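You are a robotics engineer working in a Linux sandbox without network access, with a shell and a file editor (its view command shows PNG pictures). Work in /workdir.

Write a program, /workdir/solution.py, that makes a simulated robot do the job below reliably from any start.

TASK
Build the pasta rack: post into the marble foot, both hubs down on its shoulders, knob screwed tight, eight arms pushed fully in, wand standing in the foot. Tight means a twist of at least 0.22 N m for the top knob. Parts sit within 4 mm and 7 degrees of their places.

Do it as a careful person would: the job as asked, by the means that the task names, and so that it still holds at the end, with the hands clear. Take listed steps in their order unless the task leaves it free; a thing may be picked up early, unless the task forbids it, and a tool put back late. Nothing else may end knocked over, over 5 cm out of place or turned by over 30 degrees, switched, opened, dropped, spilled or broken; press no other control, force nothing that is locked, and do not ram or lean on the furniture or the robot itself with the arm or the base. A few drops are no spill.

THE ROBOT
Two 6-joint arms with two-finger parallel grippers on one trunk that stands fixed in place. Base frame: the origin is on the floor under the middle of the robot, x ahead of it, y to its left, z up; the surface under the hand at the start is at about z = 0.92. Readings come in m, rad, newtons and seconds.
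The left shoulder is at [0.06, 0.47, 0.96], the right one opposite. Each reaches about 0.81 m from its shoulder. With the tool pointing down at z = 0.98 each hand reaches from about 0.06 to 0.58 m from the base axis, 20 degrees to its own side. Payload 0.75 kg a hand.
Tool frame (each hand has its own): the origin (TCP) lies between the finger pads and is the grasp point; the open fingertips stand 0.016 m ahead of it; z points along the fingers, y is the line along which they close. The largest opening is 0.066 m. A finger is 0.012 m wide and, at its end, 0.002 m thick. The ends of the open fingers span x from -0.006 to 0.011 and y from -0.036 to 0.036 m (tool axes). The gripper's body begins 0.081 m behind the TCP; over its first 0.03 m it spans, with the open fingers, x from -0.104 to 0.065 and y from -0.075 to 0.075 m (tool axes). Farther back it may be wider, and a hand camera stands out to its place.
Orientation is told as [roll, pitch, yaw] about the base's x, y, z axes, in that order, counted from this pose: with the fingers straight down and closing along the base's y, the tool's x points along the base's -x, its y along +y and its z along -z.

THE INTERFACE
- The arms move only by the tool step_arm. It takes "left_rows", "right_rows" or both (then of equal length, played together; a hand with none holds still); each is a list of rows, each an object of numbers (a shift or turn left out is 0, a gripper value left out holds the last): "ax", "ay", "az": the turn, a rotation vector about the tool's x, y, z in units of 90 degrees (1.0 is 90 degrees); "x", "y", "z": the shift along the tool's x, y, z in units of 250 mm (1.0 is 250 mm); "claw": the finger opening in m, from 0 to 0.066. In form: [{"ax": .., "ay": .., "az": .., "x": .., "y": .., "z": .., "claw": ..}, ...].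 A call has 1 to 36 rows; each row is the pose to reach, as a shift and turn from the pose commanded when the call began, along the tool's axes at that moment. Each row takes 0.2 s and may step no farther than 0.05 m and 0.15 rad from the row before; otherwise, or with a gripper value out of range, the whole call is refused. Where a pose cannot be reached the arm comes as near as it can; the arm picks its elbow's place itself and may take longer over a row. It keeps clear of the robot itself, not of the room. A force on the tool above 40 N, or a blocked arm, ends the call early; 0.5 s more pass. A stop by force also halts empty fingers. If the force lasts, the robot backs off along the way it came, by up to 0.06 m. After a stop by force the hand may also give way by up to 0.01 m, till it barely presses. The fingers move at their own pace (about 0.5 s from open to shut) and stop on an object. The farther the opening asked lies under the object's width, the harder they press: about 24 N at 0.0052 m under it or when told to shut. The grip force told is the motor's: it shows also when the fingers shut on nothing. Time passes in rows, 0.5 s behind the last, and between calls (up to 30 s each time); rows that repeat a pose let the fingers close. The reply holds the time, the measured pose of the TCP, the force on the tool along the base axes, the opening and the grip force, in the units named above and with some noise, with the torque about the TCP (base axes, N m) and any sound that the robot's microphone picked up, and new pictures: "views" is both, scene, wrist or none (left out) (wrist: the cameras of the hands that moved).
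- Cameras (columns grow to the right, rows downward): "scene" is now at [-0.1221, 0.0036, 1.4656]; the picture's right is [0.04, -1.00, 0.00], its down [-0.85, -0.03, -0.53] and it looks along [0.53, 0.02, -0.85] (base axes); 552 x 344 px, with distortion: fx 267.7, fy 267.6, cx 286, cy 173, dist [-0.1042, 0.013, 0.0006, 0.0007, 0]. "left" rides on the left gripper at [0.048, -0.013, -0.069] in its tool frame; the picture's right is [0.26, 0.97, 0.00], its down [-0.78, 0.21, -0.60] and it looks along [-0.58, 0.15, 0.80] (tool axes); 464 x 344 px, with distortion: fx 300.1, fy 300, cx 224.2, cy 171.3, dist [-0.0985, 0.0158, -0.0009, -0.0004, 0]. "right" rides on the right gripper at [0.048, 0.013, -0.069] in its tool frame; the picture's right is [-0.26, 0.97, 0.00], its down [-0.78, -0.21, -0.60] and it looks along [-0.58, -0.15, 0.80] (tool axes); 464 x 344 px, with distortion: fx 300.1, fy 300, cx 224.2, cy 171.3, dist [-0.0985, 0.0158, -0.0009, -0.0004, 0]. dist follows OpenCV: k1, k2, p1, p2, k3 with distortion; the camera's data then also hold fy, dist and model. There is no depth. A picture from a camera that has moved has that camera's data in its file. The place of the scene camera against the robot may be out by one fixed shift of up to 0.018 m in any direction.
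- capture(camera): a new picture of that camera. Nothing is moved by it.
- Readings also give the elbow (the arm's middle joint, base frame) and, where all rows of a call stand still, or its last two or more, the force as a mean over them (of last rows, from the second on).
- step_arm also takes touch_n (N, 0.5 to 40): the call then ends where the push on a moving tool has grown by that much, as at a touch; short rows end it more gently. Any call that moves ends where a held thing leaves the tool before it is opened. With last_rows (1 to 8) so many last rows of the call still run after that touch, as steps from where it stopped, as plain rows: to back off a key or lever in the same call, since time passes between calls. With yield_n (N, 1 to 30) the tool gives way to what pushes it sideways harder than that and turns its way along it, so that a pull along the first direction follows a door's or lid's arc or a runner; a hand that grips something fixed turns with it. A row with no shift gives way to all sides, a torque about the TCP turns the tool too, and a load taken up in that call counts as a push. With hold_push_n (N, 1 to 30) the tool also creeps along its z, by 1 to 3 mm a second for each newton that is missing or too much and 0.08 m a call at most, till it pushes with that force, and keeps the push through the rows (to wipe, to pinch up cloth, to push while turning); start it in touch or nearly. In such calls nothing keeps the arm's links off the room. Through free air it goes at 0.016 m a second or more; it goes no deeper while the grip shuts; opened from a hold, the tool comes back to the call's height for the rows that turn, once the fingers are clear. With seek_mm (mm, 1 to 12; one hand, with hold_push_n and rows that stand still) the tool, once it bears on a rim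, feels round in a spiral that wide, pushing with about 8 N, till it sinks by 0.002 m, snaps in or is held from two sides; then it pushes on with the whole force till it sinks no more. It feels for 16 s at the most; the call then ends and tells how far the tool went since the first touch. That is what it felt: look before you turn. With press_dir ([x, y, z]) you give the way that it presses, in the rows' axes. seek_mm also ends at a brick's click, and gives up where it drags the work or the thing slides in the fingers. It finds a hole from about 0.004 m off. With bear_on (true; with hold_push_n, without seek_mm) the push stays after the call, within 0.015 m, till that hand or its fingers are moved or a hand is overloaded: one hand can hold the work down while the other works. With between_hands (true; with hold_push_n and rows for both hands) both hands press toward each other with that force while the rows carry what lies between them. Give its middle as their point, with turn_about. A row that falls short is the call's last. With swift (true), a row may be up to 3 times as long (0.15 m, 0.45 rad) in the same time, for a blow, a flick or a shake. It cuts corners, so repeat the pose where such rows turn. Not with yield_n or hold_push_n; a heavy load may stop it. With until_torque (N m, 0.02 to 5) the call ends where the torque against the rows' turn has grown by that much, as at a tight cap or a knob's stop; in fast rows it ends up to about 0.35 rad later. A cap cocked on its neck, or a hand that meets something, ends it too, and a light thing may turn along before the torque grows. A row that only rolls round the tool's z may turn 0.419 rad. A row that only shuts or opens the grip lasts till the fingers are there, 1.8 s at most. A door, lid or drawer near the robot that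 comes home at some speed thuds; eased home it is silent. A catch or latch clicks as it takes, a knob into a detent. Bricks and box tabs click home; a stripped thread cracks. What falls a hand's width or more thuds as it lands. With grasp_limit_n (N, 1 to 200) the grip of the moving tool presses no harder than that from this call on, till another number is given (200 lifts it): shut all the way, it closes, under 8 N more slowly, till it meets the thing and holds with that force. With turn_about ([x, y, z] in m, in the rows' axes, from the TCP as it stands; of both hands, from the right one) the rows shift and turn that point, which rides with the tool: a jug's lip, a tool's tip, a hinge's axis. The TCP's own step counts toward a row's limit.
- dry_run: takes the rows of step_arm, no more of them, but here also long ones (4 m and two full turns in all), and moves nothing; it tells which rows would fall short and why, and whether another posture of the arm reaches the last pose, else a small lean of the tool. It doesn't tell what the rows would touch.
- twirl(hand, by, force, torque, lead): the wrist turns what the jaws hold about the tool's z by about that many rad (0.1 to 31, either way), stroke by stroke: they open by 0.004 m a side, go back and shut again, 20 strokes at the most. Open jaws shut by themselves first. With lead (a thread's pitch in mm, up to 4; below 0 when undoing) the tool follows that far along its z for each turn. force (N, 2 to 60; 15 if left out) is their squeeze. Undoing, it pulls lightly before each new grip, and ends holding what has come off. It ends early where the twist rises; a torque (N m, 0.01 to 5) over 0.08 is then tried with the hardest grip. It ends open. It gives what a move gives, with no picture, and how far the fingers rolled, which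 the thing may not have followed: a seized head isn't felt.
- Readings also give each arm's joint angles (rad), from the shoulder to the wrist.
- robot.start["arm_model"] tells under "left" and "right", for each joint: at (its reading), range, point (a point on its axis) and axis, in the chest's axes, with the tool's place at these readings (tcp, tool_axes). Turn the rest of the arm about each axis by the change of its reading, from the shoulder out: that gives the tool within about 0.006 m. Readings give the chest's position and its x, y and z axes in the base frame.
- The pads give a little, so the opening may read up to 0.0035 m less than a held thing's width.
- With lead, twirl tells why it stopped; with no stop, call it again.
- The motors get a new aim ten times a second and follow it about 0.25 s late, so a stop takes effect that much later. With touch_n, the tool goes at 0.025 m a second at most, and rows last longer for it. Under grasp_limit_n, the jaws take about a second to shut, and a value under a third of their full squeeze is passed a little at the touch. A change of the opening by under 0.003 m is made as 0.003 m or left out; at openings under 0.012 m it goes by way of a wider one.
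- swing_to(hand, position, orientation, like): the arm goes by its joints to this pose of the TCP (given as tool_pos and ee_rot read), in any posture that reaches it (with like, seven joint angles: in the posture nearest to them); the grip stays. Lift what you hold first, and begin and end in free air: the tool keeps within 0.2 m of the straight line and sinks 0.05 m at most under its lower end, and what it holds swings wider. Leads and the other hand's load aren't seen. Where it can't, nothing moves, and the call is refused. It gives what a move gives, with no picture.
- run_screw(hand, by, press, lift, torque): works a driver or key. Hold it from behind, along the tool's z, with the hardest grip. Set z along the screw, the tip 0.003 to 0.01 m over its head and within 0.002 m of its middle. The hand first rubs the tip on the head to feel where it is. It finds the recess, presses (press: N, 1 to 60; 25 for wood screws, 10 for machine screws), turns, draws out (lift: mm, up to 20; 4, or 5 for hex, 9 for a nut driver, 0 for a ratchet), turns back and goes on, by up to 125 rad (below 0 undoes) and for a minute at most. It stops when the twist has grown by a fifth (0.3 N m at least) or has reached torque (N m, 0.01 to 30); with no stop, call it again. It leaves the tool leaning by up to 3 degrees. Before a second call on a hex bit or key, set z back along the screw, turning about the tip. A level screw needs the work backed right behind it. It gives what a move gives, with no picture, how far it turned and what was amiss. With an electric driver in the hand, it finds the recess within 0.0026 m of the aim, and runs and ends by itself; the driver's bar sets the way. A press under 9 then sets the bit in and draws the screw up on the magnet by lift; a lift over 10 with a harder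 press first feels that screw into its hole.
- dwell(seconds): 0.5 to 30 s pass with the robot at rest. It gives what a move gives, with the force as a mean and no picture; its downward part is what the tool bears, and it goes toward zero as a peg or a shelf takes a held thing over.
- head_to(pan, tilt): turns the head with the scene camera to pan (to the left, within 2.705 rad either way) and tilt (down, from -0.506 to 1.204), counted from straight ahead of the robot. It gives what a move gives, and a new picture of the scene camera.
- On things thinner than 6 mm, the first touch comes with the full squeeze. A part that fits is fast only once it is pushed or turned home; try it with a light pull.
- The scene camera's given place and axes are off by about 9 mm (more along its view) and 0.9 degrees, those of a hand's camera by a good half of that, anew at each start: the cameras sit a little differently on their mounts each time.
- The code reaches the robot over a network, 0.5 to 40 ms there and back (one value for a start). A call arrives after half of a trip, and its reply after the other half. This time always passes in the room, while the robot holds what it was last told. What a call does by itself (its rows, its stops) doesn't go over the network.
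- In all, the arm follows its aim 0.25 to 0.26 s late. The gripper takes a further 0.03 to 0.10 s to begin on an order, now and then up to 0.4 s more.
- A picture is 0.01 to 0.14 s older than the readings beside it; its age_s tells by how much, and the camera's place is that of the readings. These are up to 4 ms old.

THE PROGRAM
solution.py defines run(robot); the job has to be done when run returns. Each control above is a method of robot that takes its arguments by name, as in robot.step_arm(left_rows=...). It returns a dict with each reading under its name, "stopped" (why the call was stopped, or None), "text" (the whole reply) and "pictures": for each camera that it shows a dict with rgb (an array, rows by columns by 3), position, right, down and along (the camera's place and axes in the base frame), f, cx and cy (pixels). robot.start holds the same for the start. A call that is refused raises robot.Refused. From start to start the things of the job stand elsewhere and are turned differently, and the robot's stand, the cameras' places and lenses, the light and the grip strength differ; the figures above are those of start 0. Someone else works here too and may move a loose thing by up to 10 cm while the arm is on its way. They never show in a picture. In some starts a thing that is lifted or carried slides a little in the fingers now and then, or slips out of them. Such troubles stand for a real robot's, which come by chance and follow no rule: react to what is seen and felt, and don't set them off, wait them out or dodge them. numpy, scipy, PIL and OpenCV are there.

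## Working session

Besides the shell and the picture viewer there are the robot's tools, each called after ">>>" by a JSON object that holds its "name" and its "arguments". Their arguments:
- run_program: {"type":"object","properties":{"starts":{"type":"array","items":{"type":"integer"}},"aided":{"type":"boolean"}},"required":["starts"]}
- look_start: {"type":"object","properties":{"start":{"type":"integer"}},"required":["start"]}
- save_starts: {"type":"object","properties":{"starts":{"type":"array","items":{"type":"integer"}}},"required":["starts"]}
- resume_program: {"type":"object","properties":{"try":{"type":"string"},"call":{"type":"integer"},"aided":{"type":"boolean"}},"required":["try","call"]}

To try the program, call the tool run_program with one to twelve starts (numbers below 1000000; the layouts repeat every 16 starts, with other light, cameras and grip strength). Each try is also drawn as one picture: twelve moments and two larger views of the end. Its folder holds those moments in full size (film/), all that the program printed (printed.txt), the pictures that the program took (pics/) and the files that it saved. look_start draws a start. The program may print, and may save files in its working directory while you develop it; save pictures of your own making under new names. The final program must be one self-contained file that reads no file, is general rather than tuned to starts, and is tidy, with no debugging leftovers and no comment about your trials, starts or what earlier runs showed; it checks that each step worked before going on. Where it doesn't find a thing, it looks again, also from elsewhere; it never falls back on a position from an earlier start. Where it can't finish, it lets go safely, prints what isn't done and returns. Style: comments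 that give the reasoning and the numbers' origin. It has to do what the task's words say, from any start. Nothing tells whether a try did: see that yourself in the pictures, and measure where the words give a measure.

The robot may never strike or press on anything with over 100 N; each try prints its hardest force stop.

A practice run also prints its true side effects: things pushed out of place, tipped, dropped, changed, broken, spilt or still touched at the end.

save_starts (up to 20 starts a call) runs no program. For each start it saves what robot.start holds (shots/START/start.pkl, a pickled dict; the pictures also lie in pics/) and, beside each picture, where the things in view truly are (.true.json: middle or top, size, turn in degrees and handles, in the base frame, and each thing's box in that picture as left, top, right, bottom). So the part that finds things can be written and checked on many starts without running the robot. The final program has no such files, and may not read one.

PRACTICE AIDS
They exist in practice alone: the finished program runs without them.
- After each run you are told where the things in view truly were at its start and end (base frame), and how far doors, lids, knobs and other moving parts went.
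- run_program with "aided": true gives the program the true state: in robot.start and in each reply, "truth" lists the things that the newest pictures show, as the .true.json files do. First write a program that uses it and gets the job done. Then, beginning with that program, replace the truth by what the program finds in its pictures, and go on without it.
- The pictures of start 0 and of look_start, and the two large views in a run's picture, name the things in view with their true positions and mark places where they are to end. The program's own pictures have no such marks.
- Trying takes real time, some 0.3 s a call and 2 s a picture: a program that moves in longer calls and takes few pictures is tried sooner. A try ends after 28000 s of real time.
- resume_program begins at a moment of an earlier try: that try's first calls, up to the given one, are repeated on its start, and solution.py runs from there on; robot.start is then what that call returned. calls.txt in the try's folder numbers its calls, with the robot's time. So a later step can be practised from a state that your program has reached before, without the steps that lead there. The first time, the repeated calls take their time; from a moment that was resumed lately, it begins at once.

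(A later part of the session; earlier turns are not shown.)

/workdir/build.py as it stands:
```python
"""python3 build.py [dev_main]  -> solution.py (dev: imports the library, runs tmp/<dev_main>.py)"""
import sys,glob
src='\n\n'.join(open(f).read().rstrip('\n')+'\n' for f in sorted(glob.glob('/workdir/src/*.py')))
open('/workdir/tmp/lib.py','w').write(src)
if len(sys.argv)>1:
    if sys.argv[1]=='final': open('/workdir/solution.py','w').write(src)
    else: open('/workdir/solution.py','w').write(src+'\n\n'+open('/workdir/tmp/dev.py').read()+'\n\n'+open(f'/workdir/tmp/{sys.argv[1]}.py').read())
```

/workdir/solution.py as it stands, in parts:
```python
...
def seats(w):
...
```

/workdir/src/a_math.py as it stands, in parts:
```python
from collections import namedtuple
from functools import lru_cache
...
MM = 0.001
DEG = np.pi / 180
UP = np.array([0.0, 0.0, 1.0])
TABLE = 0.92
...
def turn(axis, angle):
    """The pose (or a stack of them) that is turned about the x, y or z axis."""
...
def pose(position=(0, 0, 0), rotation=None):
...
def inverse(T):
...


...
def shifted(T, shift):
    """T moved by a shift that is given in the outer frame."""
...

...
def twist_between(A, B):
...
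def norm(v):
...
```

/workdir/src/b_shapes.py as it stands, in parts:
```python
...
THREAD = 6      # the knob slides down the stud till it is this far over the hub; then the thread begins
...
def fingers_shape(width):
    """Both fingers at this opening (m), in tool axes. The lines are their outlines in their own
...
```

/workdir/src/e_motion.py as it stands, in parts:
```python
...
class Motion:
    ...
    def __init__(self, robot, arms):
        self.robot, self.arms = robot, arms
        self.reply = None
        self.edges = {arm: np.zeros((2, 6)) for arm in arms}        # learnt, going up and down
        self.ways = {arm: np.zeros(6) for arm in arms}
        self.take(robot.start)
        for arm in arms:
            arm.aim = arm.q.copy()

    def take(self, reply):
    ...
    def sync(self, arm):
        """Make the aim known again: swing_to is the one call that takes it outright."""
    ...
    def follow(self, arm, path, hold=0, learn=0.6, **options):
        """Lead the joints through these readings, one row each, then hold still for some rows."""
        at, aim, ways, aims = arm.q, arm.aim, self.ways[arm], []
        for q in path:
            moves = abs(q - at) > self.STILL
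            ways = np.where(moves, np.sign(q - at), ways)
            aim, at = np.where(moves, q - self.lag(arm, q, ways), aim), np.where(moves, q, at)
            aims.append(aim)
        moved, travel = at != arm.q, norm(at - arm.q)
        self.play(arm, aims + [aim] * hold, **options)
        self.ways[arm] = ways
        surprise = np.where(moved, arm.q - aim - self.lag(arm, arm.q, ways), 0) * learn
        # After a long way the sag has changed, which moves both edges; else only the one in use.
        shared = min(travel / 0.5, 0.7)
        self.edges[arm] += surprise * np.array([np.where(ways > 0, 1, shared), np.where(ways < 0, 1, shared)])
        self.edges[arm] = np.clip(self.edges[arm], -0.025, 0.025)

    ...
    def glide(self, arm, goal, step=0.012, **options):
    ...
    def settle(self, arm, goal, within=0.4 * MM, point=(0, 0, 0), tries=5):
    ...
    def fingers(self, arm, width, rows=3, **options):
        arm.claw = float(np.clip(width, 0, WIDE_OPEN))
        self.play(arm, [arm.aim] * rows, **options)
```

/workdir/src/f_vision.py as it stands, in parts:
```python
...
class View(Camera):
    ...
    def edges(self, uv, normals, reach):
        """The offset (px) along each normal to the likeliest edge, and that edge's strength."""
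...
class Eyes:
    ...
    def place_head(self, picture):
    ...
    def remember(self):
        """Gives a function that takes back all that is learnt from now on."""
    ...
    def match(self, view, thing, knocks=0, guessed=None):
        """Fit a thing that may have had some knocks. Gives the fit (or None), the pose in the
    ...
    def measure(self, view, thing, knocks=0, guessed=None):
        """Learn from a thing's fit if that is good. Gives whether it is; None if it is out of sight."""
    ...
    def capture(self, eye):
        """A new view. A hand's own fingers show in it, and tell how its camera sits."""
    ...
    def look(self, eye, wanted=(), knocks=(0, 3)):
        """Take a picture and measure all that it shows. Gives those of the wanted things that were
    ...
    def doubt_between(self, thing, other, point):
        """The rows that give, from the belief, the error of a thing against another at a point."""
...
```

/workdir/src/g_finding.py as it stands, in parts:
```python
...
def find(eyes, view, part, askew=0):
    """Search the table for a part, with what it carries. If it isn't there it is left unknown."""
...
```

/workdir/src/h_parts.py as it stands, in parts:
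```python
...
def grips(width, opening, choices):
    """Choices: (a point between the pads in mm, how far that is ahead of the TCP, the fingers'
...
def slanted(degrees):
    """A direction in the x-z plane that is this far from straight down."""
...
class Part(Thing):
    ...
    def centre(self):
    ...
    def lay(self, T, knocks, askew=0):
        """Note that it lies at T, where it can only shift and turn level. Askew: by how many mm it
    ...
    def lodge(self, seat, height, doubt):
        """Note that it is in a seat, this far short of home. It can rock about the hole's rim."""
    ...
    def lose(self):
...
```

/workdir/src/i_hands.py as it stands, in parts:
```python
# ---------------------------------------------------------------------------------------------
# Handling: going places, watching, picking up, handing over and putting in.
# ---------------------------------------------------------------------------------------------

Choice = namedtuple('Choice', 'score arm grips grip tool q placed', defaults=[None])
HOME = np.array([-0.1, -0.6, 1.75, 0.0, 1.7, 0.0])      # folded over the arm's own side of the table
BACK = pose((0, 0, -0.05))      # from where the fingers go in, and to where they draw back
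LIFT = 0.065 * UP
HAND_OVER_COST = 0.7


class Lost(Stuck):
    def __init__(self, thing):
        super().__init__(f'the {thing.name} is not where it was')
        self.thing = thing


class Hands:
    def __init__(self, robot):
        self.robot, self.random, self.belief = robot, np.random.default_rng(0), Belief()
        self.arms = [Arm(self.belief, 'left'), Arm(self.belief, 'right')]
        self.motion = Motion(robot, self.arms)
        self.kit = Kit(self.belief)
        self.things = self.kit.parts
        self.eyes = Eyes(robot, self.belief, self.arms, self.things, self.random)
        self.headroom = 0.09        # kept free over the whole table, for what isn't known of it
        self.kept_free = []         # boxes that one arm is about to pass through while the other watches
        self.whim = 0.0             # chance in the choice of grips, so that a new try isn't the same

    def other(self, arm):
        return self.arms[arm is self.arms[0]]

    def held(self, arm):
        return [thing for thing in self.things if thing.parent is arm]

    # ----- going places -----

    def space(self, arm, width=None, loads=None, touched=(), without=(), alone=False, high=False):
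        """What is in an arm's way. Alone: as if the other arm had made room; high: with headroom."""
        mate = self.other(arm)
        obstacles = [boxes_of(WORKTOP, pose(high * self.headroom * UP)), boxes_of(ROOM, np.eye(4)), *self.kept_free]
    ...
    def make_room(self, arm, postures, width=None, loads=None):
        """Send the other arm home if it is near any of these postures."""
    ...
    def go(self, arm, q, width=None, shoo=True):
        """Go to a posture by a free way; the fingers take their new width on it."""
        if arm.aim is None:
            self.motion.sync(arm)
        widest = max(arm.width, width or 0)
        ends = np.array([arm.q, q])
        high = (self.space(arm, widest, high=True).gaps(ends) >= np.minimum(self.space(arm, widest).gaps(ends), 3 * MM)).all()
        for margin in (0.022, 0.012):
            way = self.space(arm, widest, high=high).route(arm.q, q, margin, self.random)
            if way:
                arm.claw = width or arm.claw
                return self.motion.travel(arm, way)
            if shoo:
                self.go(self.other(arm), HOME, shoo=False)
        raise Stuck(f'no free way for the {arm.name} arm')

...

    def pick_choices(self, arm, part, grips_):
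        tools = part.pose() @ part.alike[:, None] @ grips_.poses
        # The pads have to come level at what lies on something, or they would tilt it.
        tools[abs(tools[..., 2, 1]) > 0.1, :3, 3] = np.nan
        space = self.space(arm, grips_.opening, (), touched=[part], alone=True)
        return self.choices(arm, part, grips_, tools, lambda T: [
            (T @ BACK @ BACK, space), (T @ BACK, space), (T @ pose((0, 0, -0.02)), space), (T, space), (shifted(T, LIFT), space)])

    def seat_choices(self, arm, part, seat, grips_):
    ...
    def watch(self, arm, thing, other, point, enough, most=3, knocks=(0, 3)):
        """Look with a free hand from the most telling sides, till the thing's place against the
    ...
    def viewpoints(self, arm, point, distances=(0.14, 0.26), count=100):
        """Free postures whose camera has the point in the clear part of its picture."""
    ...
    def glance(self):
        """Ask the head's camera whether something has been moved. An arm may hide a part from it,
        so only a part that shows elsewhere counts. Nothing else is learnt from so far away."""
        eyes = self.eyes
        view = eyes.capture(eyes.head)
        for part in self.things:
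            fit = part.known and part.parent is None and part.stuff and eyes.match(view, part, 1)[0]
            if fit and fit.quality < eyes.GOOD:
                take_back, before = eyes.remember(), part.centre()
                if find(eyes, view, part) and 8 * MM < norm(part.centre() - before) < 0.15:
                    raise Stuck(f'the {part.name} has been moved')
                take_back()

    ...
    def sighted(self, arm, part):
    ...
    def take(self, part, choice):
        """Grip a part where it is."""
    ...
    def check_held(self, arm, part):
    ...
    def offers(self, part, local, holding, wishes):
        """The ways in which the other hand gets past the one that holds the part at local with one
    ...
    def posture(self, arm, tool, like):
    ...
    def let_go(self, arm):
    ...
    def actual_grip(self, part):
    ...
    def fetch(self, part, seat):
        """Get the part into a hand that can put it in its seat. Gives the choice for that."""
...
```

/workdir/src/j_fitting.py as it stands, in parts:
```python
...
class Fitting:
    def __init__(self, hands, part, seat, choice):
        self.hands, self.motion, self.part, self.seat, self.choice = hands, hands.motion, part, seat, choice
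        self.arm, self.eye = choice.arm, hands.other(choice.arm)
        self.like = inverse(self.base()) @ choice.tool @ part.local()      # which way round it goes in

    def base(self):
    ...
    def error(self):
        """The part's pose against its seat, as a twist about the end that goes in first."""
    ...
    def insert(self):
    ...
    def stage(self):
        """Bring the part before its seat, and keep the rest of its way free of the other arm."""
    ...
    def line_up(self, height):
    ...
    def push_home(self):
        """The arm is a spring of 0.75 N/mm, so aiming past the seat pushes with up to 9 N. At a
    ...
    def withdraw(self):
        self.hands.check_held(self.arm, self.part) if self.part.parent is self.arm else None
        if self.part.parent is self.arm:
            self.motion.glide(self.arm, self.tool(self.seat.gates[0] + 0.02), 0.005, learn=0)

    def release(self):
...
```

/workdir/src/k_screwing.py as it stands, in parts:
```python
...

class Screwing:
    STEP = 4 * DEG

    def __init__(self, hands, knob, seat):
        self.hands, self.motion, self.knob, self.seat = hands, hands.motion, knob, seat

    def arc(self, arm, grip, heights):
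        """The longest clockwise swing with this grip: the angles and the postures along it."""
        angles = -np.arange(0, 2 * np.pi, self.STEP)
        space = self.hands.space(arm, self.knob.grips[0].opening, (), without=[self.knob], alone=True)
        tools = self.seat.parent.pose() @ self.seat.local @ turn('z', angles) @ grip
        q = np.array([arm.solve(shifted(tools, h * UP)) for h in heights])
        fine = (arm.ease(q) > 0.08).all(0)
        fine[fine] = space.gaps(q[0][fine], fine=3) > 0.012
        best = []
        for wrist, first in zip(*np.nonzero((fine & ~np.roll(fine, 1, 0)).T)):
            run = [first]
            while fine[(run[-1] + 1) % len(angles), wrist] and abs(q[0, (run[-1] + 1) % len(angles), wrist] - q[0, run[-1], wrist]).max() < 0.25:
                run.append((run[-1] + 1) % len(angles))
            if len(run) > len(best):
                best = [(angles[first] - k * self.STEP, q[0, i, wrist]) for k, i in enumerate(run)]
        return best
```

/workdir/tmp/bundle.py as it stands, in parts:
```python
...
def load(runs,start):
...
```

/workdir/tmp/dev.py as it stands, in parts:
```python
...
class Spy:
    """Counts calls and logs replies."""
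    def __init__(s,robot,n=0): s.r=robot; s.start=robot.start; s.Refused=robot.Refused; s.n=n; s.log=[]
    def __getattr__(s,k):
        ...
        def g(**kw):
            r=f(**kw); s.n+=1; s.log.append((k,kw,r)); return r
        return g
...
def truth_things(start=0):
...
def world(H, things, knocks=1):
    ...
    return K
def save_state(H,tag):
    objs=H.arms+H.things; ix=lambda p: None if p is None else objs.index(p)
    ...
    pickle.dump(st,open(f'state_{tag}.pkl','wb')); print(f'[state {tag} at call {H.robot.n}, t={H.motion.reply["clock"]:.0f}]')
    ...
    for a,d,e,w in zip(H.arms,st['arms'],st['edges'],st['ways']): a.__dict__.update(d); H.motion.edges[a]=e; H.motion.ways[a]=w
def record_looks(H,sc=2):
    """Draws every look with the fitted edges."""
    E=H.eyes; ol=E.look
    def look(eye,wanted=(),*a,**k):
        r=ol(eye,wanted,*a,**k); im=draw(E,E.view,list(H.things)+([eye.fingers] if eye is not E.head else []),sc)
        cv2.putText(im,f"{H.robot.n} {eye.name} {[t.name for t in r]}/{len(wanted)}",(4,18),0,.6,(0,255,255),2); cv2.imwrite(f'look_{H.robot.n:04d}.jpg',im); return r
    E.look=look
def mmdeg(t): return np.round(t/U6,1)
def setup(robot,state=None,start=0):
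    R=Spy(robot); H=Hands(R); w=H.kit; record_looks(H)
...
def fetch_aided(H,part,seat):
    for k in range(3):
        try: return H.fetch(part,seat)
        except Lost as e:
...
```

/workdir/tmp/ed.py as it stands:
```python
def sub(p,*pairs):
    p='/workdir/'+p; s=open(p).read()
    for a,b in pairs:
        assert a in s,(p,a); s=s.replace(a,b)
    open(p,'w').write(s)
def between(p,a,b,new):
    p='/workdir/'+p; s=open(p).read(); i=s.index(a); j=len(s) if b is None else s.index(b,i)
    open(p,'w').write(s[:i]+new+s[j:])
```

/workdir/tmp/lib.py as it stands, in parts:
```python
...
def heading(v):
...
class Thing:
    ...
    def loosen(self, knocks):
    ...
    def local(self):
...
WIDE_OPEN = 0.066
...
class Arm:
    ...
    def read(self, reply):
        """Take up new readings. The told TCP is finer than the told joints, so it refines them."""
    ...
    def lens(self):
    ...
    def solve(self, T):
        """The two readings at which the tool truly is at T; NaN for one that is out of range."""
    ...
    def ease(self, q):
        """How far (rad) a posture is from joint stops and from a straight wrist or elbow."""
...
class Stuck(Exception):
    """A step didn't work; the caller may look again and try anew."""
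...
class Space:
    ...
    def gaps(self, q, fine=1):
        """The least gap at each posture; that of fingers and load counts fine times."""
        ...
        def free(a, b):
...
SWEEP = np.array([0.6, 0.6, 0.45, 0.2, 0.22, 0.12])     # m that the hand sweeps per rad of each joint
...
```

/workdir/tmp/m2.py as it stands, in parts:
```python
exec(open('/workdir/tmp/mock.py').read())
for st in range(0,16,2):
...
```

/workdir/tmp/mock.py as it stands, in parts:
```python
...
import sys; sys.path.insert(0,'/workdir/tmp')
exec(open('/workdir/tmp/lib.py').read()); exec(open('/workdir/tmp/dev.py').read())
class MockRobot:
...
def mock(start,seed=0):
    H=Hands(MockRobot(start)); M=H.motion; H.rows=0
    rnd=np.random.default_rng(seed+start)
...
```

```bash
cd /workdir && cat > tmp/e1.py <<'EOF'
exec(open('/workdir/tmp/ed.py').read())
between('src/k_screwing.py',"class Screwing:",None,'''class Screwing:
    STEP = 4 * DEG
    PITCH = 1 * MM
    # The task asks for 0.22 N m. The twist is read to some 0.05 N m; the pads slip at about 0.35.
    ASKED, TIGHT = 0.22, 0.35
    GRIPS = grips(32, 48, [((0, 0, 27), 4, slanted(a), (0, 1, 0), 0) for a in (50, 60, 70, 80)])

    def __init__(self, hands):
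        self.hands, self.motion, self.knob = hands, hands.motion, hands.kit.knob
        self.height = min(twist_between(self.knob.seat.local, self.knob.local())[2], 0)
        arcs = [(arm, grip, *self.arc(arm, grip)) for arm in hands.arms for grip in self.GRIPS.poses]
        self.arm, self.grip, self.angles, self.postures = max(arcs, key=lambda arc: len(arc[2]) * (1 + hands.whim * hands.random.normal()))
        if len(self.angles) < 6:
            raise Stuck('neither hand can swing round the knob')

    def axis(self):
        return self.knob.seat.parent.pose() @ self.knob.seat.local

    def tool(self, angles, press=0.0):
        return self.axis() @ pose((self.height - press) * UP) @ turn('z', angles) @ self.grip

    def arc(self, arm, grip):
        """The longest clockwise swing with this grip: the angles, and the postures along it."""
        angles = -np.arange(0, 2 * np.pi, self.STEP)
        space = self.hands.space(arm, self.GRIPS.opening, (), without=[self.knob], alone=True)
        tools = self.axis() @ turn('z', angles) @ grip
        q = np.array([arm.solve(shifted(tools, height * UP)) for height in (-(THREAD + 2) * MM, 2 * MM)])
        fine = (arm.ease(q) > 0.08).all(0)
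        fine[fine] = space.gaps(q[0][fine], fine=3) > 0.012
        best = [], []
        for first, wrist in zip(*np.nonzero(fine & (arm.ease(arm.solve(tools @ BACK)) > 0))):
            order = (first + np.arange(30)) % len(angles)
            steady = fine[order, wrist] & (abs(np.diff(q[0, order, wrist], axis=0, prepend=q[0, order[:1], wrist])).max(1) < 0.25)
            count = np.append(steady, False).argmin()
            if count > len(best[0]):
                best = angles[first] - self.STEP * np.arange(count), q[0, order[:count], wrist]
        return best

    def swing(self, angles, press=0.0, **options):
        path = [self.arm.q]
        for T in self.tool(angles, press):
            path.append(self.hands.posture(self.arm, T, path[-1]))
        self.motion.follow(self.arm, path[1:], **options)

    def swing_back(self, index):
        self.swing(np.append(self.angles[index:0:-2], self.angles[0]), hold=1)
        self.motion.settle(self.arm, self.tool(self.angles[0]), 1.2 * MM, tries=3)

    def idle_twists(self):
        """What the joints' friction makes the twist read at each angle, with the fingers open."""
        twists = [0.0]
        for k in range(1, len(self.angles)):
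            self.swing(self.angles[k:k + 1], learn=0)
            twists.append(self.arm.moment[2])
        self.swing_back(len(self.angles) - 1)
        return twists

    def stroke(self, idle):
        """Gives the most twist that was felt, and the angle at which the knob held firm (or None)."""
        arm, index, twists = self.arm, 0, [0.0]
        self.motion.fingers(arm, 0.0, 4)
        width, firm = arm.width, False
        if abs(width + 1.5 * MM - self.GRIPS.width) > 3 * MM:
            raise Stuck(f'the fingers shut to {width / MM:.0f} mm, not on the knob')
        while index < len(self.angles) - 1 and not firm:
            ahead = self.angles[index + 1:][:4 if twists[-1] < 0.15 else 1]
            self.swing(ahead, 1.5 * MM, learn=0)
            index += len(ahead)
            twists.append(arm.moment[2] - idle[index])
            # A knob that holds against the pads rolls out between them, so the grip narrows.
            firm = twists[-1] > self.TIGHT or arm.width < width - 1.5 * MM
        self.twists = twists
        self.motion.fingers(arm, self.GRIPS.opening)
        self.height = max(self.height - self.PITCH * index * self.STEP / (2 * np.pi), -THREAD * MM)
        self.swing_back(index)
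        return max(twists), index * self.STEP if firm else None

    def tighten(self):
        """Turn till the knob holds firm in two strokes running, the second time at once."""
        hands, arm = self.hands, self.arm
        hands.make_room(arm, self.postures, self.GRIPS.opening)
        hands.go(arm, hands.posture(arm, self.tool(self.angles[0]) @ BACK, self.postures[0]), self.GRIPS.opening)
        hands.sighted(arm, self.knob)
        arm.opening = self.GRIPS.opening
        self.motion.glide(arm, self.tool(self.angles[0]))
        self.swing_back(0)
        idle, felt = self.idle_twists(), []
        for _ in range(int(1.5 * THREAD * MM / self.PITCH * 2 * np.pi / np.ptp(self.angles)) + 4):
            twist, firm = self.stroke(idle)
            felt = felt + [twist] if firm else []
            if len(felt) > 1 and firm < 45 * DEG and max(felt) > self.ASKED + 0.05:
                hands.let_go(arm)
                return max(felt)
        hands.let_go(arm)
        raise Stuck('the knob does not come tight')
''')
open('/workdir/src/l_job.py','w').write('''# ---------------------------------------------------------------------------------------------
# The job. What is to do next is read off the parts' state, so a setback only undoes its own step.
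# ---------------------------------------------------------------------------------------------

class Job:
    TRIES = 8       # for each step

    def __init__(self, robot):
        self.hands = Hands(robot)
        self.kit, self.eyes, self.motion, self.arms = self.hands.kit, self.hands.eyes, self.hands.motion, self.hands.arms
        self.calibrated = set()

    def todo(self):
        """The parts that aren't home yet, each with its seat, in the task's order."""
        kit = self.kit
        # The rods lie on the right, and a hand has to get at them from above: so the ones nearest
        # to the rack are taken first, and the holes on that side are filled last.
        holes = [hole for hole in kit.holes if not any(rod.seat is hole for rod in kit.rods)]
        if kit.pale.known and kit.dark.known and kit.dark.home:
            holes.sort(key=lambda hole: -(hole.parent.pose() @ hole.local)[:3, 2] @ (0.7, 0.7, 0))
        rods = sorted((rod for rod in kit.rods if not rod.home), key=lambda rod: (not rod.seat, rod.parent not in self.arms))
        pairs = [(part, kit.seats[part]) for part in (kit.post, kit.pale, kit.dark, kit.knob)]
        pairs += [(rod, rod.seat or holes.pop(0)) for rod in rods] + [(kit.wand, kit.seats[kit.wand])]
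        return [(part, seat) for part, seat in pairs if not part.home]

    def build(self):
        setbacks = Counter()
        while self.todo():
            left = len(self.todo())
            self.hands.whim = min(0.15 * setbacks[left], 0.5)
            try:
                self.get_ready(use_head=setbacks[left] % 3 < 2)
                self.fit(*self.todo()[0])
                if not self.todo():
                    self.inspect()
            except Stuck as trouble:
                print(f'Setback: {trouble}.')
                setbacks[left] += 1
                if isinstance(trouble, Lost):
                    self.doubt(trouble.thing)
                if setbacks[left] >= self.TRIES:
                    return

    # ----- getting ready -----

    def get_ready(self, use_head):
        """From any state that a setback may have left, to one in which all is known and free."""
        hands = self.hands
        self.loosen_up()
        if not self.eyes.head.known:
            # Pan 0 and tilt 0.72 show all of the table that the arms reach.
            self.motion.take(hands.robot.head_to(pan=0.0, tilt=0.72))
            self.eyes.place_head(self.motion.reply['pictures']['scene'])
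        for arm in self.arms:
            if arm not in self.calibrated:
                self.search([self.kit.foot], use_head)
                self.calibrate(arm)
        hands.headroom = 0.042      # the loose parts are up to 38 mm high
        self.search(self.kit.parts, use_head)

    def loosen_up(self):
        """Notice what has slipped out, and take the fingers off what they aren't to hold."""
        hands = self.hands
        hands.kept_free = []
        for arm in self.arms:
            if arm.aim is None:
                self.motion.sync(arm)
                self.motion.fingers(arm, arm.claw)
            for part in hands.held(arm):
                hands.check_held(arm, part)
            if arm.claw == 0 and not hands.held(arm):
                hands.let_go(arm)

    def doubt(self, thing):
        """A part wasn't seen. One that is held or seated has only shifted; another is searched for."""
        if thing.seat or thing.parent in self.arms:
            thing.loosen(3)
            self.kit.foot.loosen(2)
        else:
            thing.lose()

    def search(self, needed, use_head):
        if all(part.known for part in needed):
            return
        for view in self.views(use_head):
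            for askew in (0, 12):
                for part in self.kit.parts:
                    if part.anchor is None and find(self.eyes, view, part, askew) and part is self.kit.rest:
                        for rod in self.kit.rods[::-1]:
                            if rod.parent is part:
                                self.eyes.measure(view, rod)
                if all(part.known for part in needed):
                    return
        raise Stuck('not found: ' + ', '.join(part.name for part in needed if not part.known))

    def views(self, use_head):
        """The head's view with the arms out of it, then the hands' from all over the table."""
        hands = self.hands
        for arm in self.arms:
            hands.go(arm, HOME, shoo=False)
        if use_head:
            yield self.eyes.capture(self.eyes.head)
        for x, y in ((0.35, 0.1), (0.5, 0.1), (0.35, 0.35), (0.52, 0.35), (0.35, 0.55)):
            for arm in self.arms:
                postures = self.high_viewpoints(arm, np.array([x, -y * arm.side, TABLE]))
                if len(postures) and not hands.held(arm):
                    steepness = -(arm.pose(postures) @ arm.lens())[:, 2, 2]
                    hands.go(arm, postures[(steepness + 0.1 * hands.random.normal(size=len(postures))).argmax()], WIDE_OPEN)
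                    yield self.eyes.capture(arm)

    def high_viewpoints(self, arm, point):
        """An arm that isn't calibrated yet may be 30 mm off, so these keep well clear."""
        postures = self.hands.viewpoints(arm, point, (0.26, 0.32), 200)
        return postures[self.hands.space(arm, WIDE_OPEN).gaps(postures) > 0.035] if len(postures) else postures

    def calibrate(self, arm):
        """Learn an arm's errors by looking at the foot, and at parts on its own side, in five
        unlike postures. If the foot isn't met, a wrong fit has come before: all is taken back."""
        hands, foot = self.hands, self.kit.foot
        near = sorted((part for part in self.kit.parts if part.known and part.stuff),
                      key=lambda part: norm(part.centre() - arm.shoulder[:3, 3]))
        take_back, past = self.eyes.remember(), [arm.q]
        for target in (foot, foot, near[min(2, len(near) - 1)], foot, near[0]):
            postures = self.high_viewpoints(arm, target.centre())
            if not len(postures):
                continue
            unlike = np.argsort(np.min([abs(postures - q) @ SWEEP for q in past], 0))
            hands.go(arm, postures[unlike[int(0.7 * len(unlike)) * (len(past) > 1)]], WIDE_OPEN)
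            past.append(arm.q)
            if not self.eyes.look(arm, [target], (0,)) and target is foot:
                take_back()
                raise Lost(foot)
        hands.go(arm, HOME, shoo=False)
        self.calibrated.add(arm)

    # ----- the steps -----

    def fit(self, part, seat):
        hands, knob = self.hands, self.kit.knob
        if part.seat is None:
            fitting = Fitting(hands, part, seat, hands.fetch(part, seat))
            fitting.insert()
            fitting.release()
            self.check(part, fitting.eye, 0)
        elif part is knob:
            screwing = Screwing(hands)
            twist = screwing.tighten()
            self.kit.foot.loosen(1)
            for turned in (self.kit.post, self.kit.pale, self.kit.dark):
                turned.loosen(3)
            self.check(knob, screwing.arm, -THREAD * MM)
            print(f'The knob held against {twist:.2f} N m.')
        else:
            self.push_again(part)
        if part is knob and part.home and twist_between(seat.local, knob.local())[2] > -THREAD * MM / 2:
            knob.home = False

    def push_again(self, part):
        """Grip a part that stands proud of its seat, and push it on."""
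        hands, seat = self.hands, part.seat
        choices = [c for arm in self.arms for g in part.grips for c in hands.pick_choices(arm, part, g, level=False).values()]
        if not choices:
            raise Stuck(f'neither hand can get at the {part.name}')
        choice = max(choices, key=lambda c: c.score)
        hands.take(part, choice)
        fitting = Fitting(hands, part, seat, choice._replace(tool=choice.arm.pose()))
        try:
            fitting.watch(0.5 * MM)
            fitting.push_home()
        except Stuck:
            fitting.withdraw()
            raise
        fitting.release()
        self.check(part, fitting.eye, 0)

    def check(self, part, eye, height):
        """Look whether a part sits at this height in its seat, well within the task's 4 mm and 7 degrees."""
        seat = part.seat
        for where, doubt in ((height, 2 * MM), (seat.gates[0] / 2, seat.gates[0] / 2)):
            part.lodge(seat, where, doubt)
            if part in self.hands.watch(eye, part, seat.parent, part.centre(), 0.7 * MM):
                off = twist_between(seat.local, part.local())
                part.home = off[2] < height + 2.5 * MM and norm(off[3:5]) < 5 * DEG
                if not part.home:
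                    raise Stuck(f'the {part.name} stands {(off[2] - height) / MM:.0f} mm proud')
                return
            eye = self.hands.other(eye)
        part.lose()
        raise Stuck(f'the {part.name} is not in its seat')

    def inspect(self):
        """With the hands clear, see that all is still in place; look closely at what seems not to be."""
        self.go_home()
        view = self.eyes.capture(self.eyes.head)
        for part in [part for part in self.kit.parts if part.seat]:
            fit = self.eyes.match(view, part, 2)[0]
            if fit and fit.quality < self.eyes.GOOD:
                self.check(part, self.arms[int(part.centre()[1] < 0)], -THREAD * MM * (part is self.kit.knob))

    def go_home(self):
        for arm in self.arms:
            self.hands.go(arm, HOME, None if self.hands.held(arm) else WIDE_OPEN)

    def finish(self):
        self.loosen_up()
        self.go_home()
        for part, _ in self.todo():
            print(f'Not done: the {part.name}.')


def run(robot):
    job = Job(robot)
    job.build()
    job.finish()
''')
sub('src/a_math.py',("from collections import namedtuple","from collections import Counter, namedtuple"))
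sub('src/e_motion.py',("""        self.take(robot.start)
        for arm in arms:
            arm.aim = arm.q.copy()
""","""        self.take(robot.start)
"""))
sub('src/i_hands.py',("def pick_choices(self, arm, part, grips_):","def pick_choices(self, arm, part, grips_, level=True):"),
("tools[abs(tools[..., 2, 1]) > 0.1, :3, 3] = np.nan","tools[(abs(tools[..., 2, 1]) > 0.1) & level, :3, 3] = np.nan"),
("""            fit = part.known and part.parent is None and part.stuff and eyes.match(view, part, 1)[0]
            if fit and fit.quality < eyes.GOOD:
""","""            members = [part] if part.stuff else [other for other in self.things if other.parent is part]
            fits = [eyes.match(view, member, 1)[0] for member in members if part.known and part.parent is None]
            if any(fits) and np.mean([fit.quality for fit in fits if fit]) < eyes.GOOD:
"""))
sub('src/j_fitting.py',("""        self.like = inverse(self.base()) @ choice.tool @ part.local()      # which way round it goes in
""","""        # Which way round it goes in.
        self.like = part.alike[norm(twist_between(self.base() @ part.alike, choice.tool @ part.local())[:, 3:]).argmin()]
"""),
("""        self.hands.check_held(self.arm, self.part) if self.part.parent is self.arm else None
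        if self.part.parent is self.arm:
            self.motion.glide(self.arm, self.tool(self.seat.gates[0] + 0.02), 0.005, learn=0)
""","""        if self.part.parent is self.arm:
            self.motion.glide(self.arm, self.tool(self.seat.gates[0] + 0.02), 0.005, learn=0)
"""))
sub('src/e_motion.py',("""        at, aim, ways, aims = arm.q, arm.aim, self.ways[arm], []
""","""        if arm.aim is None:
            self.sync(arm)
        at, aim, ways, aims = arm.q, arm.aim, self.ways[arm], []
"""),("""        arm.claw = float(np.clip(width, 0, WIDE_OPEN))
""","""        if arm.aim is None:
            self.sync(arm)
        arm.claw = float(np.clip(width, 0, WIDE_OPEN))
"""))
sub('src/i_hands.py',("""        if arm.aim is None:
            self.motion.sync(arm)
        widest""","""        widest"""))
sub('src/l_job.py',("""                self.motion.sync(arm)
                self.motion.fingers(arm, arm.claw)
""","""                self.motion.fingers(arm, arm.claw)
"""))
EOF
python3 tmp/e1.py && python3 build.py && python3 -c "import sys; sys.path.insert(0,'tmp'); import lib"
```

```text
(no output)
```

```bash
cd /workdir && cat > tmp/e1.py <<'EOF'
exec(open('/workdir/tmp/ed.py').read())
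between('src/l_job.py',"    def fit(self, part, seat):","    def push_again",'''    def fit(self, part, seat):
        if part.seat is None:
            fitting = Fitting(self.hands, part, seat, self.hands.fetch(part, seat))
            fitting.insert()
            fitting.release()
            self.check(part, fitting.eye)
        elif part is not self.kit.knob:
            self.push_again(part)
        if part is self.kit.knob:
            self.tighten()
        part.home = True

    def tighten(self):
        kit, screwing = self.kit, Screwing(self.hands)
        twist = screwing.tighten()
        # The twist turns post and hubs as far as their square holes let them, and maybe the foot.
        for turned in (kit.foot, kit.post, kit.pale, kit.dark):
            turned.loosen(3)
        self.check(kit.knob, screwing.arm, -THREAD * MM)
        print(f'The knob held against {twist:.2f} N m.')

''')
sub('src/l_job.py',("self.check(part, fitting.eye, 0)","self.check(part, fitting.eye)"),("def check(self, part, eye, height):","def check(self, part, eye, height=0.0):"),
("""                part.home = off[2] < height + 2.5 * MM and norm(off[3:5]) < 5 * DEG
                if not part.home:
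""","""                if off[2] > height + 2.5 * MM or norm(off[3:5]) > 5 * DEG:
"""),
("""-THREAD * MM * (part is self.kit.knob))
""","""-THREAD * MM * (part is self.kit.knob))
                part.home = True
"""))
between('tmp/dev.py',"def save_state(","def record_looks",'''def save_state(J,tag):
    H=J.hands; objs=H.arms+H.things; ix=lambda p: None if p is None else objs.index(p); seats=[None]+list(H.kit.seats.values())+H.kit.holes
    st=dict(mean=H.belief.mean,cov=H.belief.cov,n=H.robot.n,things=[(t.name,ix(t.parent),t.anchor,t.play,[s is t.seat for s in seats].index(True),t.home) for t in H.things],head=(H.eyes.head.anchor,H.eyes.head.play),
      arms=[{k:getattr(a,k) for k in('aim','claw','opening','held_width')} for a in H.arms],edges=[H.motion.edges[a] for a in H.arms],ways=[H.motion.ways[a] for a in H.arms],lenses=H.eyes.lenses,
      headroom=H.headroom,cal=[a in J.calibrated for a in H.arms],rng=H.random.bit_generator.state,q=[a.q for a in H.arms],width=[a.width for a in H.arms])
    pickle.dump(st,open(f'state_{tag}.pkl','wb'))
def load_state(J,path,offline=False):
    H=J.hands; st=pickle.load(open(path,'rb')); objs=H.arms+H.things; seats=[None]+list(H.kit.seats.values())+H.kit.holes
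    H.belief.mean,H.belief.cov=st['mean'],st['cov']; H.robot.n=st['n']; H.eyes.lenses=st['lenses']; H.headroom=st['headroom']; H.random.bit_generator.state=st['rng']
    for t,(n,p,a,pl,s,h) in zip(H.things,st['things']):
        assert t.name==n; t.parent,t.anchor,t.play,t.seat,t.home=(None if p is None else objs[p]),a,pl,seats[s],h
    H.eyes.head.anchor,H.eyes.head.play=st['head']; J.calibrated={a for a,c in zip(H.arms,st['cal']) if c}
    for a,d,e,w in zip(H.arms,st['arms'],st['edges'],st['ways']): a.__dict__.update(d); H.motion.edges[a]=e; H.motion.ways[a]=w
    if offline:
        for a,q,w in zip(H.arms,st['q'],st['width']): a.q,a.width=q,w; a.fingers.shape=fingers_shape(w)
''')
between('tmp/dev.py',"def setup(",None,'''def short(x):
    if isinstance(x,(Thing,Arm)): return x.name
    if isinstance(x,Choice): return f'<{x.arm.name} w{x.grips.width*1e3:.0f} g{x.grip} s{x.score:.1f}>' if x.grips else '<>'
    if isinstance(x,Seat): return f'@{x.parent.name}:{heading((x.parent.pose()@x.local)[:3,2])/DEG:.0f}' if x.parent.known else '@?'
    if isinstance(x,(list,set,tuple)): return '['+' '.join(map(short,x))+']' if len(x)<9 else '[..]'
    if isinstance(x,(float,np.floating)): return f'{x*1e3:.1f}m' if abs(x)<0.13 else f'{x:.2f}'
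    if isinstance(x,np.ndarray): return str(np.round(x,2)) if x.size<7 else '..'
    if isinstance(x,View): return 'view:'+x.eye.name
    return str(x) if isinstance(x,(int,bool,str,np.bool_,type(None))) else ''
LOG=[]; DEPTH=[0]; T0=time.time()
def log(R,s):
    line=f"{R.n:4d} {R.clock:5.0f}s {time.process_time():4.0f}c "+'  '*DEPTH[0]+s
    with open('trace.txt','a') as f: f.write(line+'\\n')
def trace(R,cls,name,note=None,enter=True):
    f=getattr(cls,name) if cls else globals()[name]
    def g(*a,**k):
        args=' '.join(filter(None,map(short,a[1:])))
        if enter: log(R,f'{name} {args}')
        DEPTH[0]+=1
        try: r=f(*a,**k)
        except Stuck as e:
            DEPTH[0]-=1; log(R,f'{name} !! {e}'); raise
        DEPTH[0]-=1
        if note or not enter: log(R,f'{name}{"" if enter else " "+args} -> {short(r)} {note(*a) if note else ""}')
        return r
    setattr(cls,name,g) if cls else globals().__setitem__(name,g)
def instrument(R,J,pictures=True):
    H=J.hands
    if pictures: record_looks(H,1.5)
    of=Job.fit
    def fit(s,part,seat):
        save_state(s,f'{R.n:04d}'); return of(s,part,seat)
    Job.fit=fit
    err=lambda F,*a: f'err {mmdeg(F.error())} F{np.round(F.arm.force)}'
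    for n in('fit','calibrate','tighten','push_again','inspect','finish'): trace(R,Job,n)
    trace(R,Job,'check',lambda s,p,*a: f'{mmdeg(twist_between(p.seat.local,p.local()))}',False)
    for n in('take','hand_over'): trace(R,Hands,n)
    trace(R,Hands,'grasp',lambda s,a,p,c: f'w{a.width*1e3:.1f} f{a.grip:.0f}',False)
    trace(R,Hands,'fetch',None,False); trace(R,Hands,'watch',lambda s,a,t,o,p,*x: f'{s.eyes.doubt(s.eyes.doubt_between(t,o,p))*1e3:.2f}',False)
    trace(R,None,'find',lambda e,v,p,*a: np.round(p.centre(),3) if p.known else '',False)
    trace(R,Eyes,'look',lambda *a: LASTFIT.pop() if LASTFIT else '',False)
    for n in('stage','enter','push_home','withdraw'): trace(R,Fitting,n,err)
    for n in('creep','line_up','height_in_picture'): trace(R,Fitting,n,err,False)
    trace(R,Screwing,'stroke',lambda s,*a: f'{np.round(s.twists,2)} n{len(s.angles)} {s.arm.name}',False)
    om,ol=Eyes.match,Eyes.look; fits=[]
    def match(s,view,thing,knocks=0,guessed=None):
        r=om(s,view,thing,knocks,guessed)
        if r[0]: fits.append((thing,f'{thing.name}{"*"+str(knocks) if knocks else ""}:{r[0].quality:.2f}/{r[0].count}/{r[0].surprise:.0f}'))
        return r
    def look(s,eye,wanted=(),*a,**k):
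        fits.clear(); r=ol(s,eye,wanted,*a,**k); log(R,'     '+' '.join(x for t,x in fits if t in wanted or t.name=='fingers')); return r
    Eyes.match,Eyes.look=match,look
LASTFIT=[]
def dev_run(robot,state=None,main=None):
    R=Spy(robot); J=Job(R)
    if state: load_state(J,state)
    instrument(R,J)
    try:
        if main: main(R,J)
        else: J.build(); J.finish()
    finally:
        print(f'calls {R.n} pictures {R.pics} sim {R.clock:.0f}s cpu {time.process_time():.0f}s wall {time.time()-T0:.0f}s')
''')
sub('tmp/dev.py',("s.n=n; s.log=[]","s.n=n; s.pics=0; s.clock=robot.start['clock']"),("r=f(**kw); s.n+=1; s.log.append((k,kw,r)); return r","""r=f(**kw); s.n+=1; s.pics+=k=='capture'; s.clock=r.get('clock',s.clock)
            if r.get('stopped') or 'ound' in r['text'] and 'round' not in r['text']: log(s,'REPLY '+r['text'][:300].replace('\\n',' | '))
            return r"""),
("    E=H.eyes; ol=E.look\n","    E=H.eyes\n"),("r=ol(eye,wanted,*a,**k); im=","r=Eyes.look(E,eye,wanted,*a,**k); im="),("look_{H.robot.n:04d}.jpg',im)","look_{H.robot.n:04d}.jpg',im,[1,80])"))
EOF
python3 tmp/e1.py && cat > tmp/full.py <<'EOF'
def run(robot):
    dev_run(robot)
EOF
cat > tmp/m1.py <<'EOF'
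exec(open('/workdir/tmp/mock.py').read())
for st in map(int,sys.argv[1:]):
    J=mock(st); H=J.hands; K=world(H,truth_things(st%16)); H.headroom=0.042
    if st>=16: K.foot.lay(K.foot.pose()@turn('z',np.random.default_rng(st).uniform(0,7)),1)
    print('\n',st,'foot',K.foot.pose()[:2,3],round(heading(K.foot.pose()[:3,0])/DEG))
    n=[0]; oh=H.hand_over
    def ho(*a): n[0]+=1; oh(*a)
    H.hand_over=ho
    while J.todo():
        part,seat=J.todo()[0]; t=time.time(); n[0]=0
        try:
            c=H.fetch(part,seat); F=Fitting(H,part,seat,c); F.stage(); F.line_up(0); F.release(); part.home=True
            print(f'{part.name[:4] if "rod" not in part.name else short(seat)[1]+short(seat).split(":")[1]}:{c.arm.name[0]}{n[0]} {c.score:.1f} {time.time()-t:.0f}s',end=' | ',flush=True)
            if part is K.knob: S=Screwing(H); print('arc',S.arm.name[0],len(S.angles),end=' | ')
        except Stuck as e:
            print(f'{part.name} {short(seat)}: FAIL {e}',end=' | '); part.lodge(seat,0,1e-4); part.home=True; H.kept_free=[]
            for a in H.arms: a.q=HOME.copy(); a.aim=a.q; H.motion.fingers(a,WIDE_OPEN)
    print('time',H.rows*0.2)
EOF
python3 - <<'EOF'
exec(open('/workdir/tmp/ed.py').read())
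sub('tmp/mock.py',("H=Hands(MockRobot(start))","J=Job(MockRobot(start%16)); H=J.hands"),("    return H","""    H.glance=lambda: None
    H.eyes.doubt=lambda rows: 0
    for a in H.arms: a.q=HOME.copy(); a.aim=a.q
    return J"""))
EOF
python3 build.py && (OMP_NUM_THREADS=1 timeout 560 python3 tmp/m1.py 0 1 2 3 > tmp/a.txt 2>&1 & OMP_NUM_THREADS=1 timeout 560 python3 tmp/m1.py 4 5 6 7 > tmp/b.txt 2>&1; wait; cat tmp/a.txt tmp/b.txt)
```

```text
 0 foot [0.38 0.  ] 16
post:l0 2.0 1s | pale:r1 2.3 1s | dark:r1 2.6 2s | knob:l0 2.3 2s | arc l 23 | d61:l1 2.6 4s | p16:l1 2.6 3s | p106:r0 2.4 2s | d-29:r0 2.5 1s | d151:r0 2.5 1s | p-74:r0 2.5 1s | p-164:r0 2.3 2s | d-119:r0 0.9 1s | wand:r0 1.6 4s | time 553.2

 1 foot [ 0.43 -0.01] 66
post:l0 2.1 1s | pale:r1 2.3 1s | dark:r1 2.3 1s | knob @post:0: FAIL no grip to put the knob in with | p66:l1 2.4 2s | d21:l1 2.2 3s | d111:r0 2.4 1s | p-24:r0 2.4 1s | p156:r0 2.5 2s | d-69:r0 2.4 1s | d-159:r0 2.2 1s | p-114:r0 1.8 1s | wand @foot:0: FAIL no free way for the left arm | time 492.40000000000003

 2 foot [ 0.43 -0.03] -97
post:l0 2.0 1s | pale:r1 2.3 1s | dark:r1 2.6 2s | knob:r1 2.7 2s | arc r 23 | d38:l1 2.5 2s | p83:l1 2.6 3s | p-7:r0 2.5 1s | d128:r0 2.4 2s | d-52:r0 2.6 1s | p173:r0 2.1 1s | p-97:r0 2.1 1s | d-142:r0 2.0 1s | wand @foot:0: FAIL no grip to put the wand in with | time 489.8

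 3 foot [ 0.4  -0.01] 94
post:l0 2.0 1s | pale:r1 2.4 1s | dark:r1 2.6 1s | knob @post:0: FAIL no grip to put the knob in with | d49:l1 2.4 2s | p4:r0 2.4 1s | p94:r0 1.8 4s | d-41:r0 2.5 1s | d139:r0 2.5 1s | p-86:r0 2.6 1s | p-176:r0 2.3 2s | d-131:l1 2.3 2s | wand:l1 2.1 3s | time 537.3000000000001

 4 foot [0.38 0.  ] 97
post:l0 2.0 1s | pale:r1 2.3 1s | dark:r1 2.7 1s | knob:l0 2.4 1s | arc l 23 | d52:l1 2.5 3s | p7:r0 2.4 1s | p97:r0 1.9 3s | d-38:r0 2.5 1s | d142:r0 2.5 1s | p-83:r0 2.5 1s | p-173:r0 2.3 1s | d-128:l1 2.2 5s | wand:l1 2.3 8s | time 543.3000000000001

 5 foot [0.4  0.01] -155
post:l0 2.1 1s | pale:r1 2.3 1s | dark:r1 2.7 1s | knob:r1 2.8 2s | arc l 22 | p25:l1 2.5 3s | d70:l1 2.6 2s | d-20:r0 2.6 1s | p115:r0 2.5 2s | p-65:r0 2.4 2s | d160:r0 2.4 1s | d-110:r0 2.1 1s | p-155:r0 2.2 2s | wand @foot:0: FAIL no free way for the right arm | time 521.6

 6 foot [0.42 0.  ] 86
post:l0 2.1 1s | pale:r1 2.4 1s | dark:r1 2.7 1s | knob:r1 2.7 2s | arc l 20 | d41:l1 2.4 3s | p86:l1 2.4 3s | p-4:r0 2.5 1s | d131:r0 2.4 1s | d-49:r0 2.5 1s | p176:r0 2.5 1s | p-94:r0 2.2 1s | d-139:r0 1.8 1s | wand @foot:0: FAIL no free way for the left arm | time 544.3000000000001

 7 foot [ 0.37 -0.01] 102
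post:l0 2.0 1s | pale:r1 2.4 1s | dark:r1 2.7 1s | knob:l0 2.3 2s | arc r 26 | d57:l1 2.6 3s | p12:r0 2.5 1s | p102:r0 2.4 2s | d-33:r0 2.5 1s | d147:r0 2.5 1s | p-78:r0 2.5 1s | p-168:r0 2.3 1s | d-123:l1 2.0 6s | wand:l1 2.2 6s | time 561.5
```

```bash
cd /workdir && cat > tmp/m2.py <<'EOF'
exec(open('/workdir/tmp/mock.py').read())
def upto(st,name):
    J=mock(st); H=J.hands; K=world(H,truth_things(st%16)); H.headroom=0.042
    if st>=16: K.foot.lay(K.foot.pose()@turn('z',np.random.default_rng(st).uniform(0,7)),1)
    while True:
        part,seat=J.todo()[0]
        if part.name==name: return J,H,K,part,seat
        part.lodge(seat,0,1e-4); part.home=True
if __name__=='__main__':
  for st in map(int,sys.argv[2:]):
    J,H,K,part,seat=upto(st,sys.argv[1]); print(st,part.centre(),(seat.parent.pose()@seat.local)[:3,3])
    for a in H.arms:
        for g in part.grips:
            print(' ',a.name,'pick',{int(k):round(float(c.score),1) for k,c in sorted(H.pick_choices(a,part,g).items())})
            print(' ',a.name,'seat',{int(k):round(float(c.score),1) for k,c in sorted(H.seat_choices(a,part,seat,g).items())})
EOF
python3 tmp/m2.py knob 1 3 2 9 13; python3 tmp/m2.py wand 1 2 5 6 0
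```

```text
1 [0.49 0.13 0.94] [ 0.43 -0.01  1.25]
  left pick {2: 2.8, 3: 2.7, 4: 2.8, 5: 2.8, 6: 2.8, 7: 2.5, 8: 2.2}
  left seat {10: 2.6, 11: 2.5, 12: 2.5, 13: 2.5}
  right pick {}
  right seat {10: 2.6, 11: 2.5, 12: 2.6, 13: 2.5}
3 [0.41 0.32 0.94] [ 0.4  -0.01  1.25]
  left pick {0: 2.9, 1: 2.9, 2: 2.9, 3: 2.9, 4: 2.9, 5: 2.9, 6: 2.9, 7: 2.6, 8: 2.2}
  left seat {10: 2.6, 11: 2.5, 12: 2.5, 13: 2.5}
  right pick {}
  right seat {8: 2.3, 9: 1.9, 10: 2.6, 11: 2.5, 12: 2.6, 13: 2.6}
2 [0.4  0.45 0.94] [ 0.43 -0.03  1.25]
  left pick {0: 2.9, 1: 2.9, 2: 2.9, 3: 2.9, 4: 2.9, 5: 2.9, 6: 2.8, 7: 2.6, 8: 2.2}
  left seat {10: 2.5, 11: 2.4, 12: 2.5, 13: 2.5}
  right pick {}
  right seat {8: 2.1, 9: 1.8, 10: 2.6, 11: 2.5, 12: 2.6, 13: 2.5}
9 [0.4  0.41 0.94] [ 0.41 -0.    1.25]
  left pick {0: 2.9, 1: 2.9, 2: 2.9, 3: 2.9, 4: 2.9, 5: 2.9, 6: 2.9, 7: 2.6, 8: 2.2}
  left seat {10: 2.6, 11: 2.5, 12: 2.5, 13: 2.5}
  right pick {}
  right seat {10: 2.6, 11: 2.5, 12: 2.6, 13: 2.5}
13 [0.62 0.46 0.94] [ 0.37 -0.01  1.25]
  left pick {3: 2.6, 4: 2.9, 5: 2.8, 6: 2.8, 7: 2.6, 8: 2.2}
  left seat {8: 2.2, 9: 1.7, 10: 2.6, 11: 2.5, 12: 2.6, 13: 2.5}
  right pick {}
  right seat {8: 2.5, 9: 2.0, 10: 2.6, 11: 2.5, 12: 2.6, 13: 2.6}
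1 [ 0.37 -0.45  0.94] [0.49 0.02 1.01]
  left pick {}
  left seat {5: 1.5, 6: 1.5, 34: 1.5, 35: 1.5, 46: 1.1, 47: 0.8}
  right pick {18: 2.6, 20: 2.8, 22: 2.5, 24: 2.1, 25: 1.6, 27: 1.5, 34: 2.7, 36: 2.5, 38: 2.2, 44: 2.1, 46: 2.0}
  right seat {}
2 [ 0.45 -0.42  0.94] [ 0.37 -0.08  1.01]
  left pick {}
  left seat {4: 1.8, 5: 1.4, 6: 1.8, 18: 1.7, 19: 1.7, 20: 1.7, 32: 1.1, 33: 1.1, 34: 1.6, 35: 1.6, 36: 1.4, 44: 0.9, 46: 1.1, 47: 0.8}
  right pick {24: 2.1, 38: 2.1}
  right seat {1: 2.2, 2: 1.9, 3: 2.1, 4: 2.2, 5: 1.5, 6: 2.2, 15: 1.7, 17: 1.7, 18: 2.1, 19: 2.2, 20: 2.2, 31: 1.5, 32: 1.6, 33: 1.8, 34: 2.1, 35: 1.8, 36: 1.5, 44: 1.4, 46: 1.3, 47: 1.0}
5 [ 0.39 -0.46  0.94] [0.33 0.03 1.01]
  left pick {}
  left seat {1: 1.7, 2: 1.9, 3: 2.3, 4: 2.2, 5: 1.5, 6: 2.1, 15: 1.5, 17: 2.2, 18: 2.1, 19: 2.1, 20: 2.1, 31: 1.9, 32: 1.6, 33: 2.0, 34: 2.0, 35: 1.8, 36: 1.8, 44: 1.4, 46: 1.2, 47: 1.0}
  right pick {5: 1.3, 7: 1.8, 9: 1.9, 19: 1.3, 20: 2.8, 21: 1.8, 22: 2.5, 23: 1.8, 24: 2.2, 25: 2.0, 27: 1.3, 34: 2.7, 36: 2.5, 38: 2.2, 44: 2.1, 45: 1.2, 46: 2.0, 47: 0.6}
  right seat {2: 1.8, 3: 2.1, 4: 2.2, 5: 1.4, 6: 2.1, 17: 1.4, 18: 2.1, 19: 2.1, 20: 2.1, 32: 1.5, 33: 1.7, 34: 2.0, 35: 1.8, 36: 1.7, 44: 1.2, 46: 1.1, 47: 0.9}
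6 [ 0.39 -0.44  0.94] [0.48 0.05 1.01]
  left pick {}
  left seat {5: 1.5, 6: 1.5, 18: 1.8, 19: 1.8, 32: 1.2, 33: 1.2, 34: 1.5, 35: 1.5, 46: 1.1, 47: 0.8}
  right pick {9: 1.5, 20: 2.8, 22: 2.5, 24: 2.2, 25: 1.7, 27: 1.2, 34: 2.7, 36: 2.5, 38: 2.2, 44: 2.1, 46: 2.0}
  right seat {}
0 [ 0.4  -0.4   0.94] [ 0.45 -0.04  1.01]
  left pick {}
  left seat {34: 1.5, 46: 0.8}
  right pick {20: 2.8, 22: 2.5, 24: 2.2, 34: 2.2, 36: 2.5, 38: 2.2, 44: 2.1, 46: 1.5}
  right seat {34: 1.6, 46: 1.1}
```

```bash
cd /workdir && cat > tmp/m3.py <<'EOF'
__name__='x'
exec(open('/workdir/tmp/m2.py').read())
for st in map(int,sys.argv[2:]):
    J,H,K,part,seat=upto(st,sys.argv[1]); print('==',st)
    op,om,oo,oh=H.pick,H.meeting,H.offers,H.hand_over
    def pick(p,c): print('pick',short(c)); op(p,c)
    def meeting(p,w):
        o=H.offers(p,p.local(),H.actual_grip(p),w); r=om(p,w); print('meeting',p.parent.name,len(w),'offers',len(o),sorted({int(x[0].grip) for x in o}),r and short(r[1])); return r
    H.pick,H.meeting=pick,meeting
    try:
        c=H.fetch(part,seat); print(short(c)); F=Fitting(H,part,seat,c); F.stage(); F.line_up(0); F.release()
    except Stuck as e:
        import traceback; print(e,[f.name for f in traceback.extract_tb(e.__traceback__)])
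EOF
python3 tmp/m3.py knob 1 3 2 9 ; python3 tmp/m3.py wand 1 2 5 6 0
```

```text
== 1
pick <left w32 g4 s2.8>
meeting left 4 offers 0 [] None
meeting left 4 offers 0 [] None
meeting left 4 offers 0 [] None
no grip to put the knob in with ['<module>', 'fetch']
== 3
pick <left w32 g1 s2.9>
meeting left 6 offers 2 [12] <right w32 g12 s2.6>
<right w30 g0 s2.7>
== 2
pick <left w32 g1 s2.9>
meeting left 6 offers 2 [12] <right w32 g12 s2.6>
<right w30 g0 s2.8>
== 9
pick <left w32 g0 s2.9>
meeting left 4 offers 2 [12] <right w32 g12 s2.6>
<right w30 g0 s2.8>
== 1
pick <right w10 g34 s2.7>
meeting right 6 offers 6 [5, 6] <left w10 g6 s1.5>
<left w8 g0 s1.7>
no free way for the left arm ['<module>', 'stage', 'go']
== 2
pick <right w10 g38 s2.1>
meeting right 14 offers 0 [] None
meeting right 14 offers 0 [] None
meeting right 14 offers 0 [] None
no grip to put the wand in with ['<module>', 'fetch']
== 5
pick <right w10 g20 s2.8>
<right w8 g0 s2.2>
== 6
pick <right w10 g34 s2.7>
meeting right 10 offers 6 [5, 6] <left w10 g6 s1.5>
<left w8 g0 s1.7>
no free way for the left arm ['<module>', 'stage', 'go']
== 0
pick <right w10 g34 s2.2>
<right w8 g0 s1.6>
```

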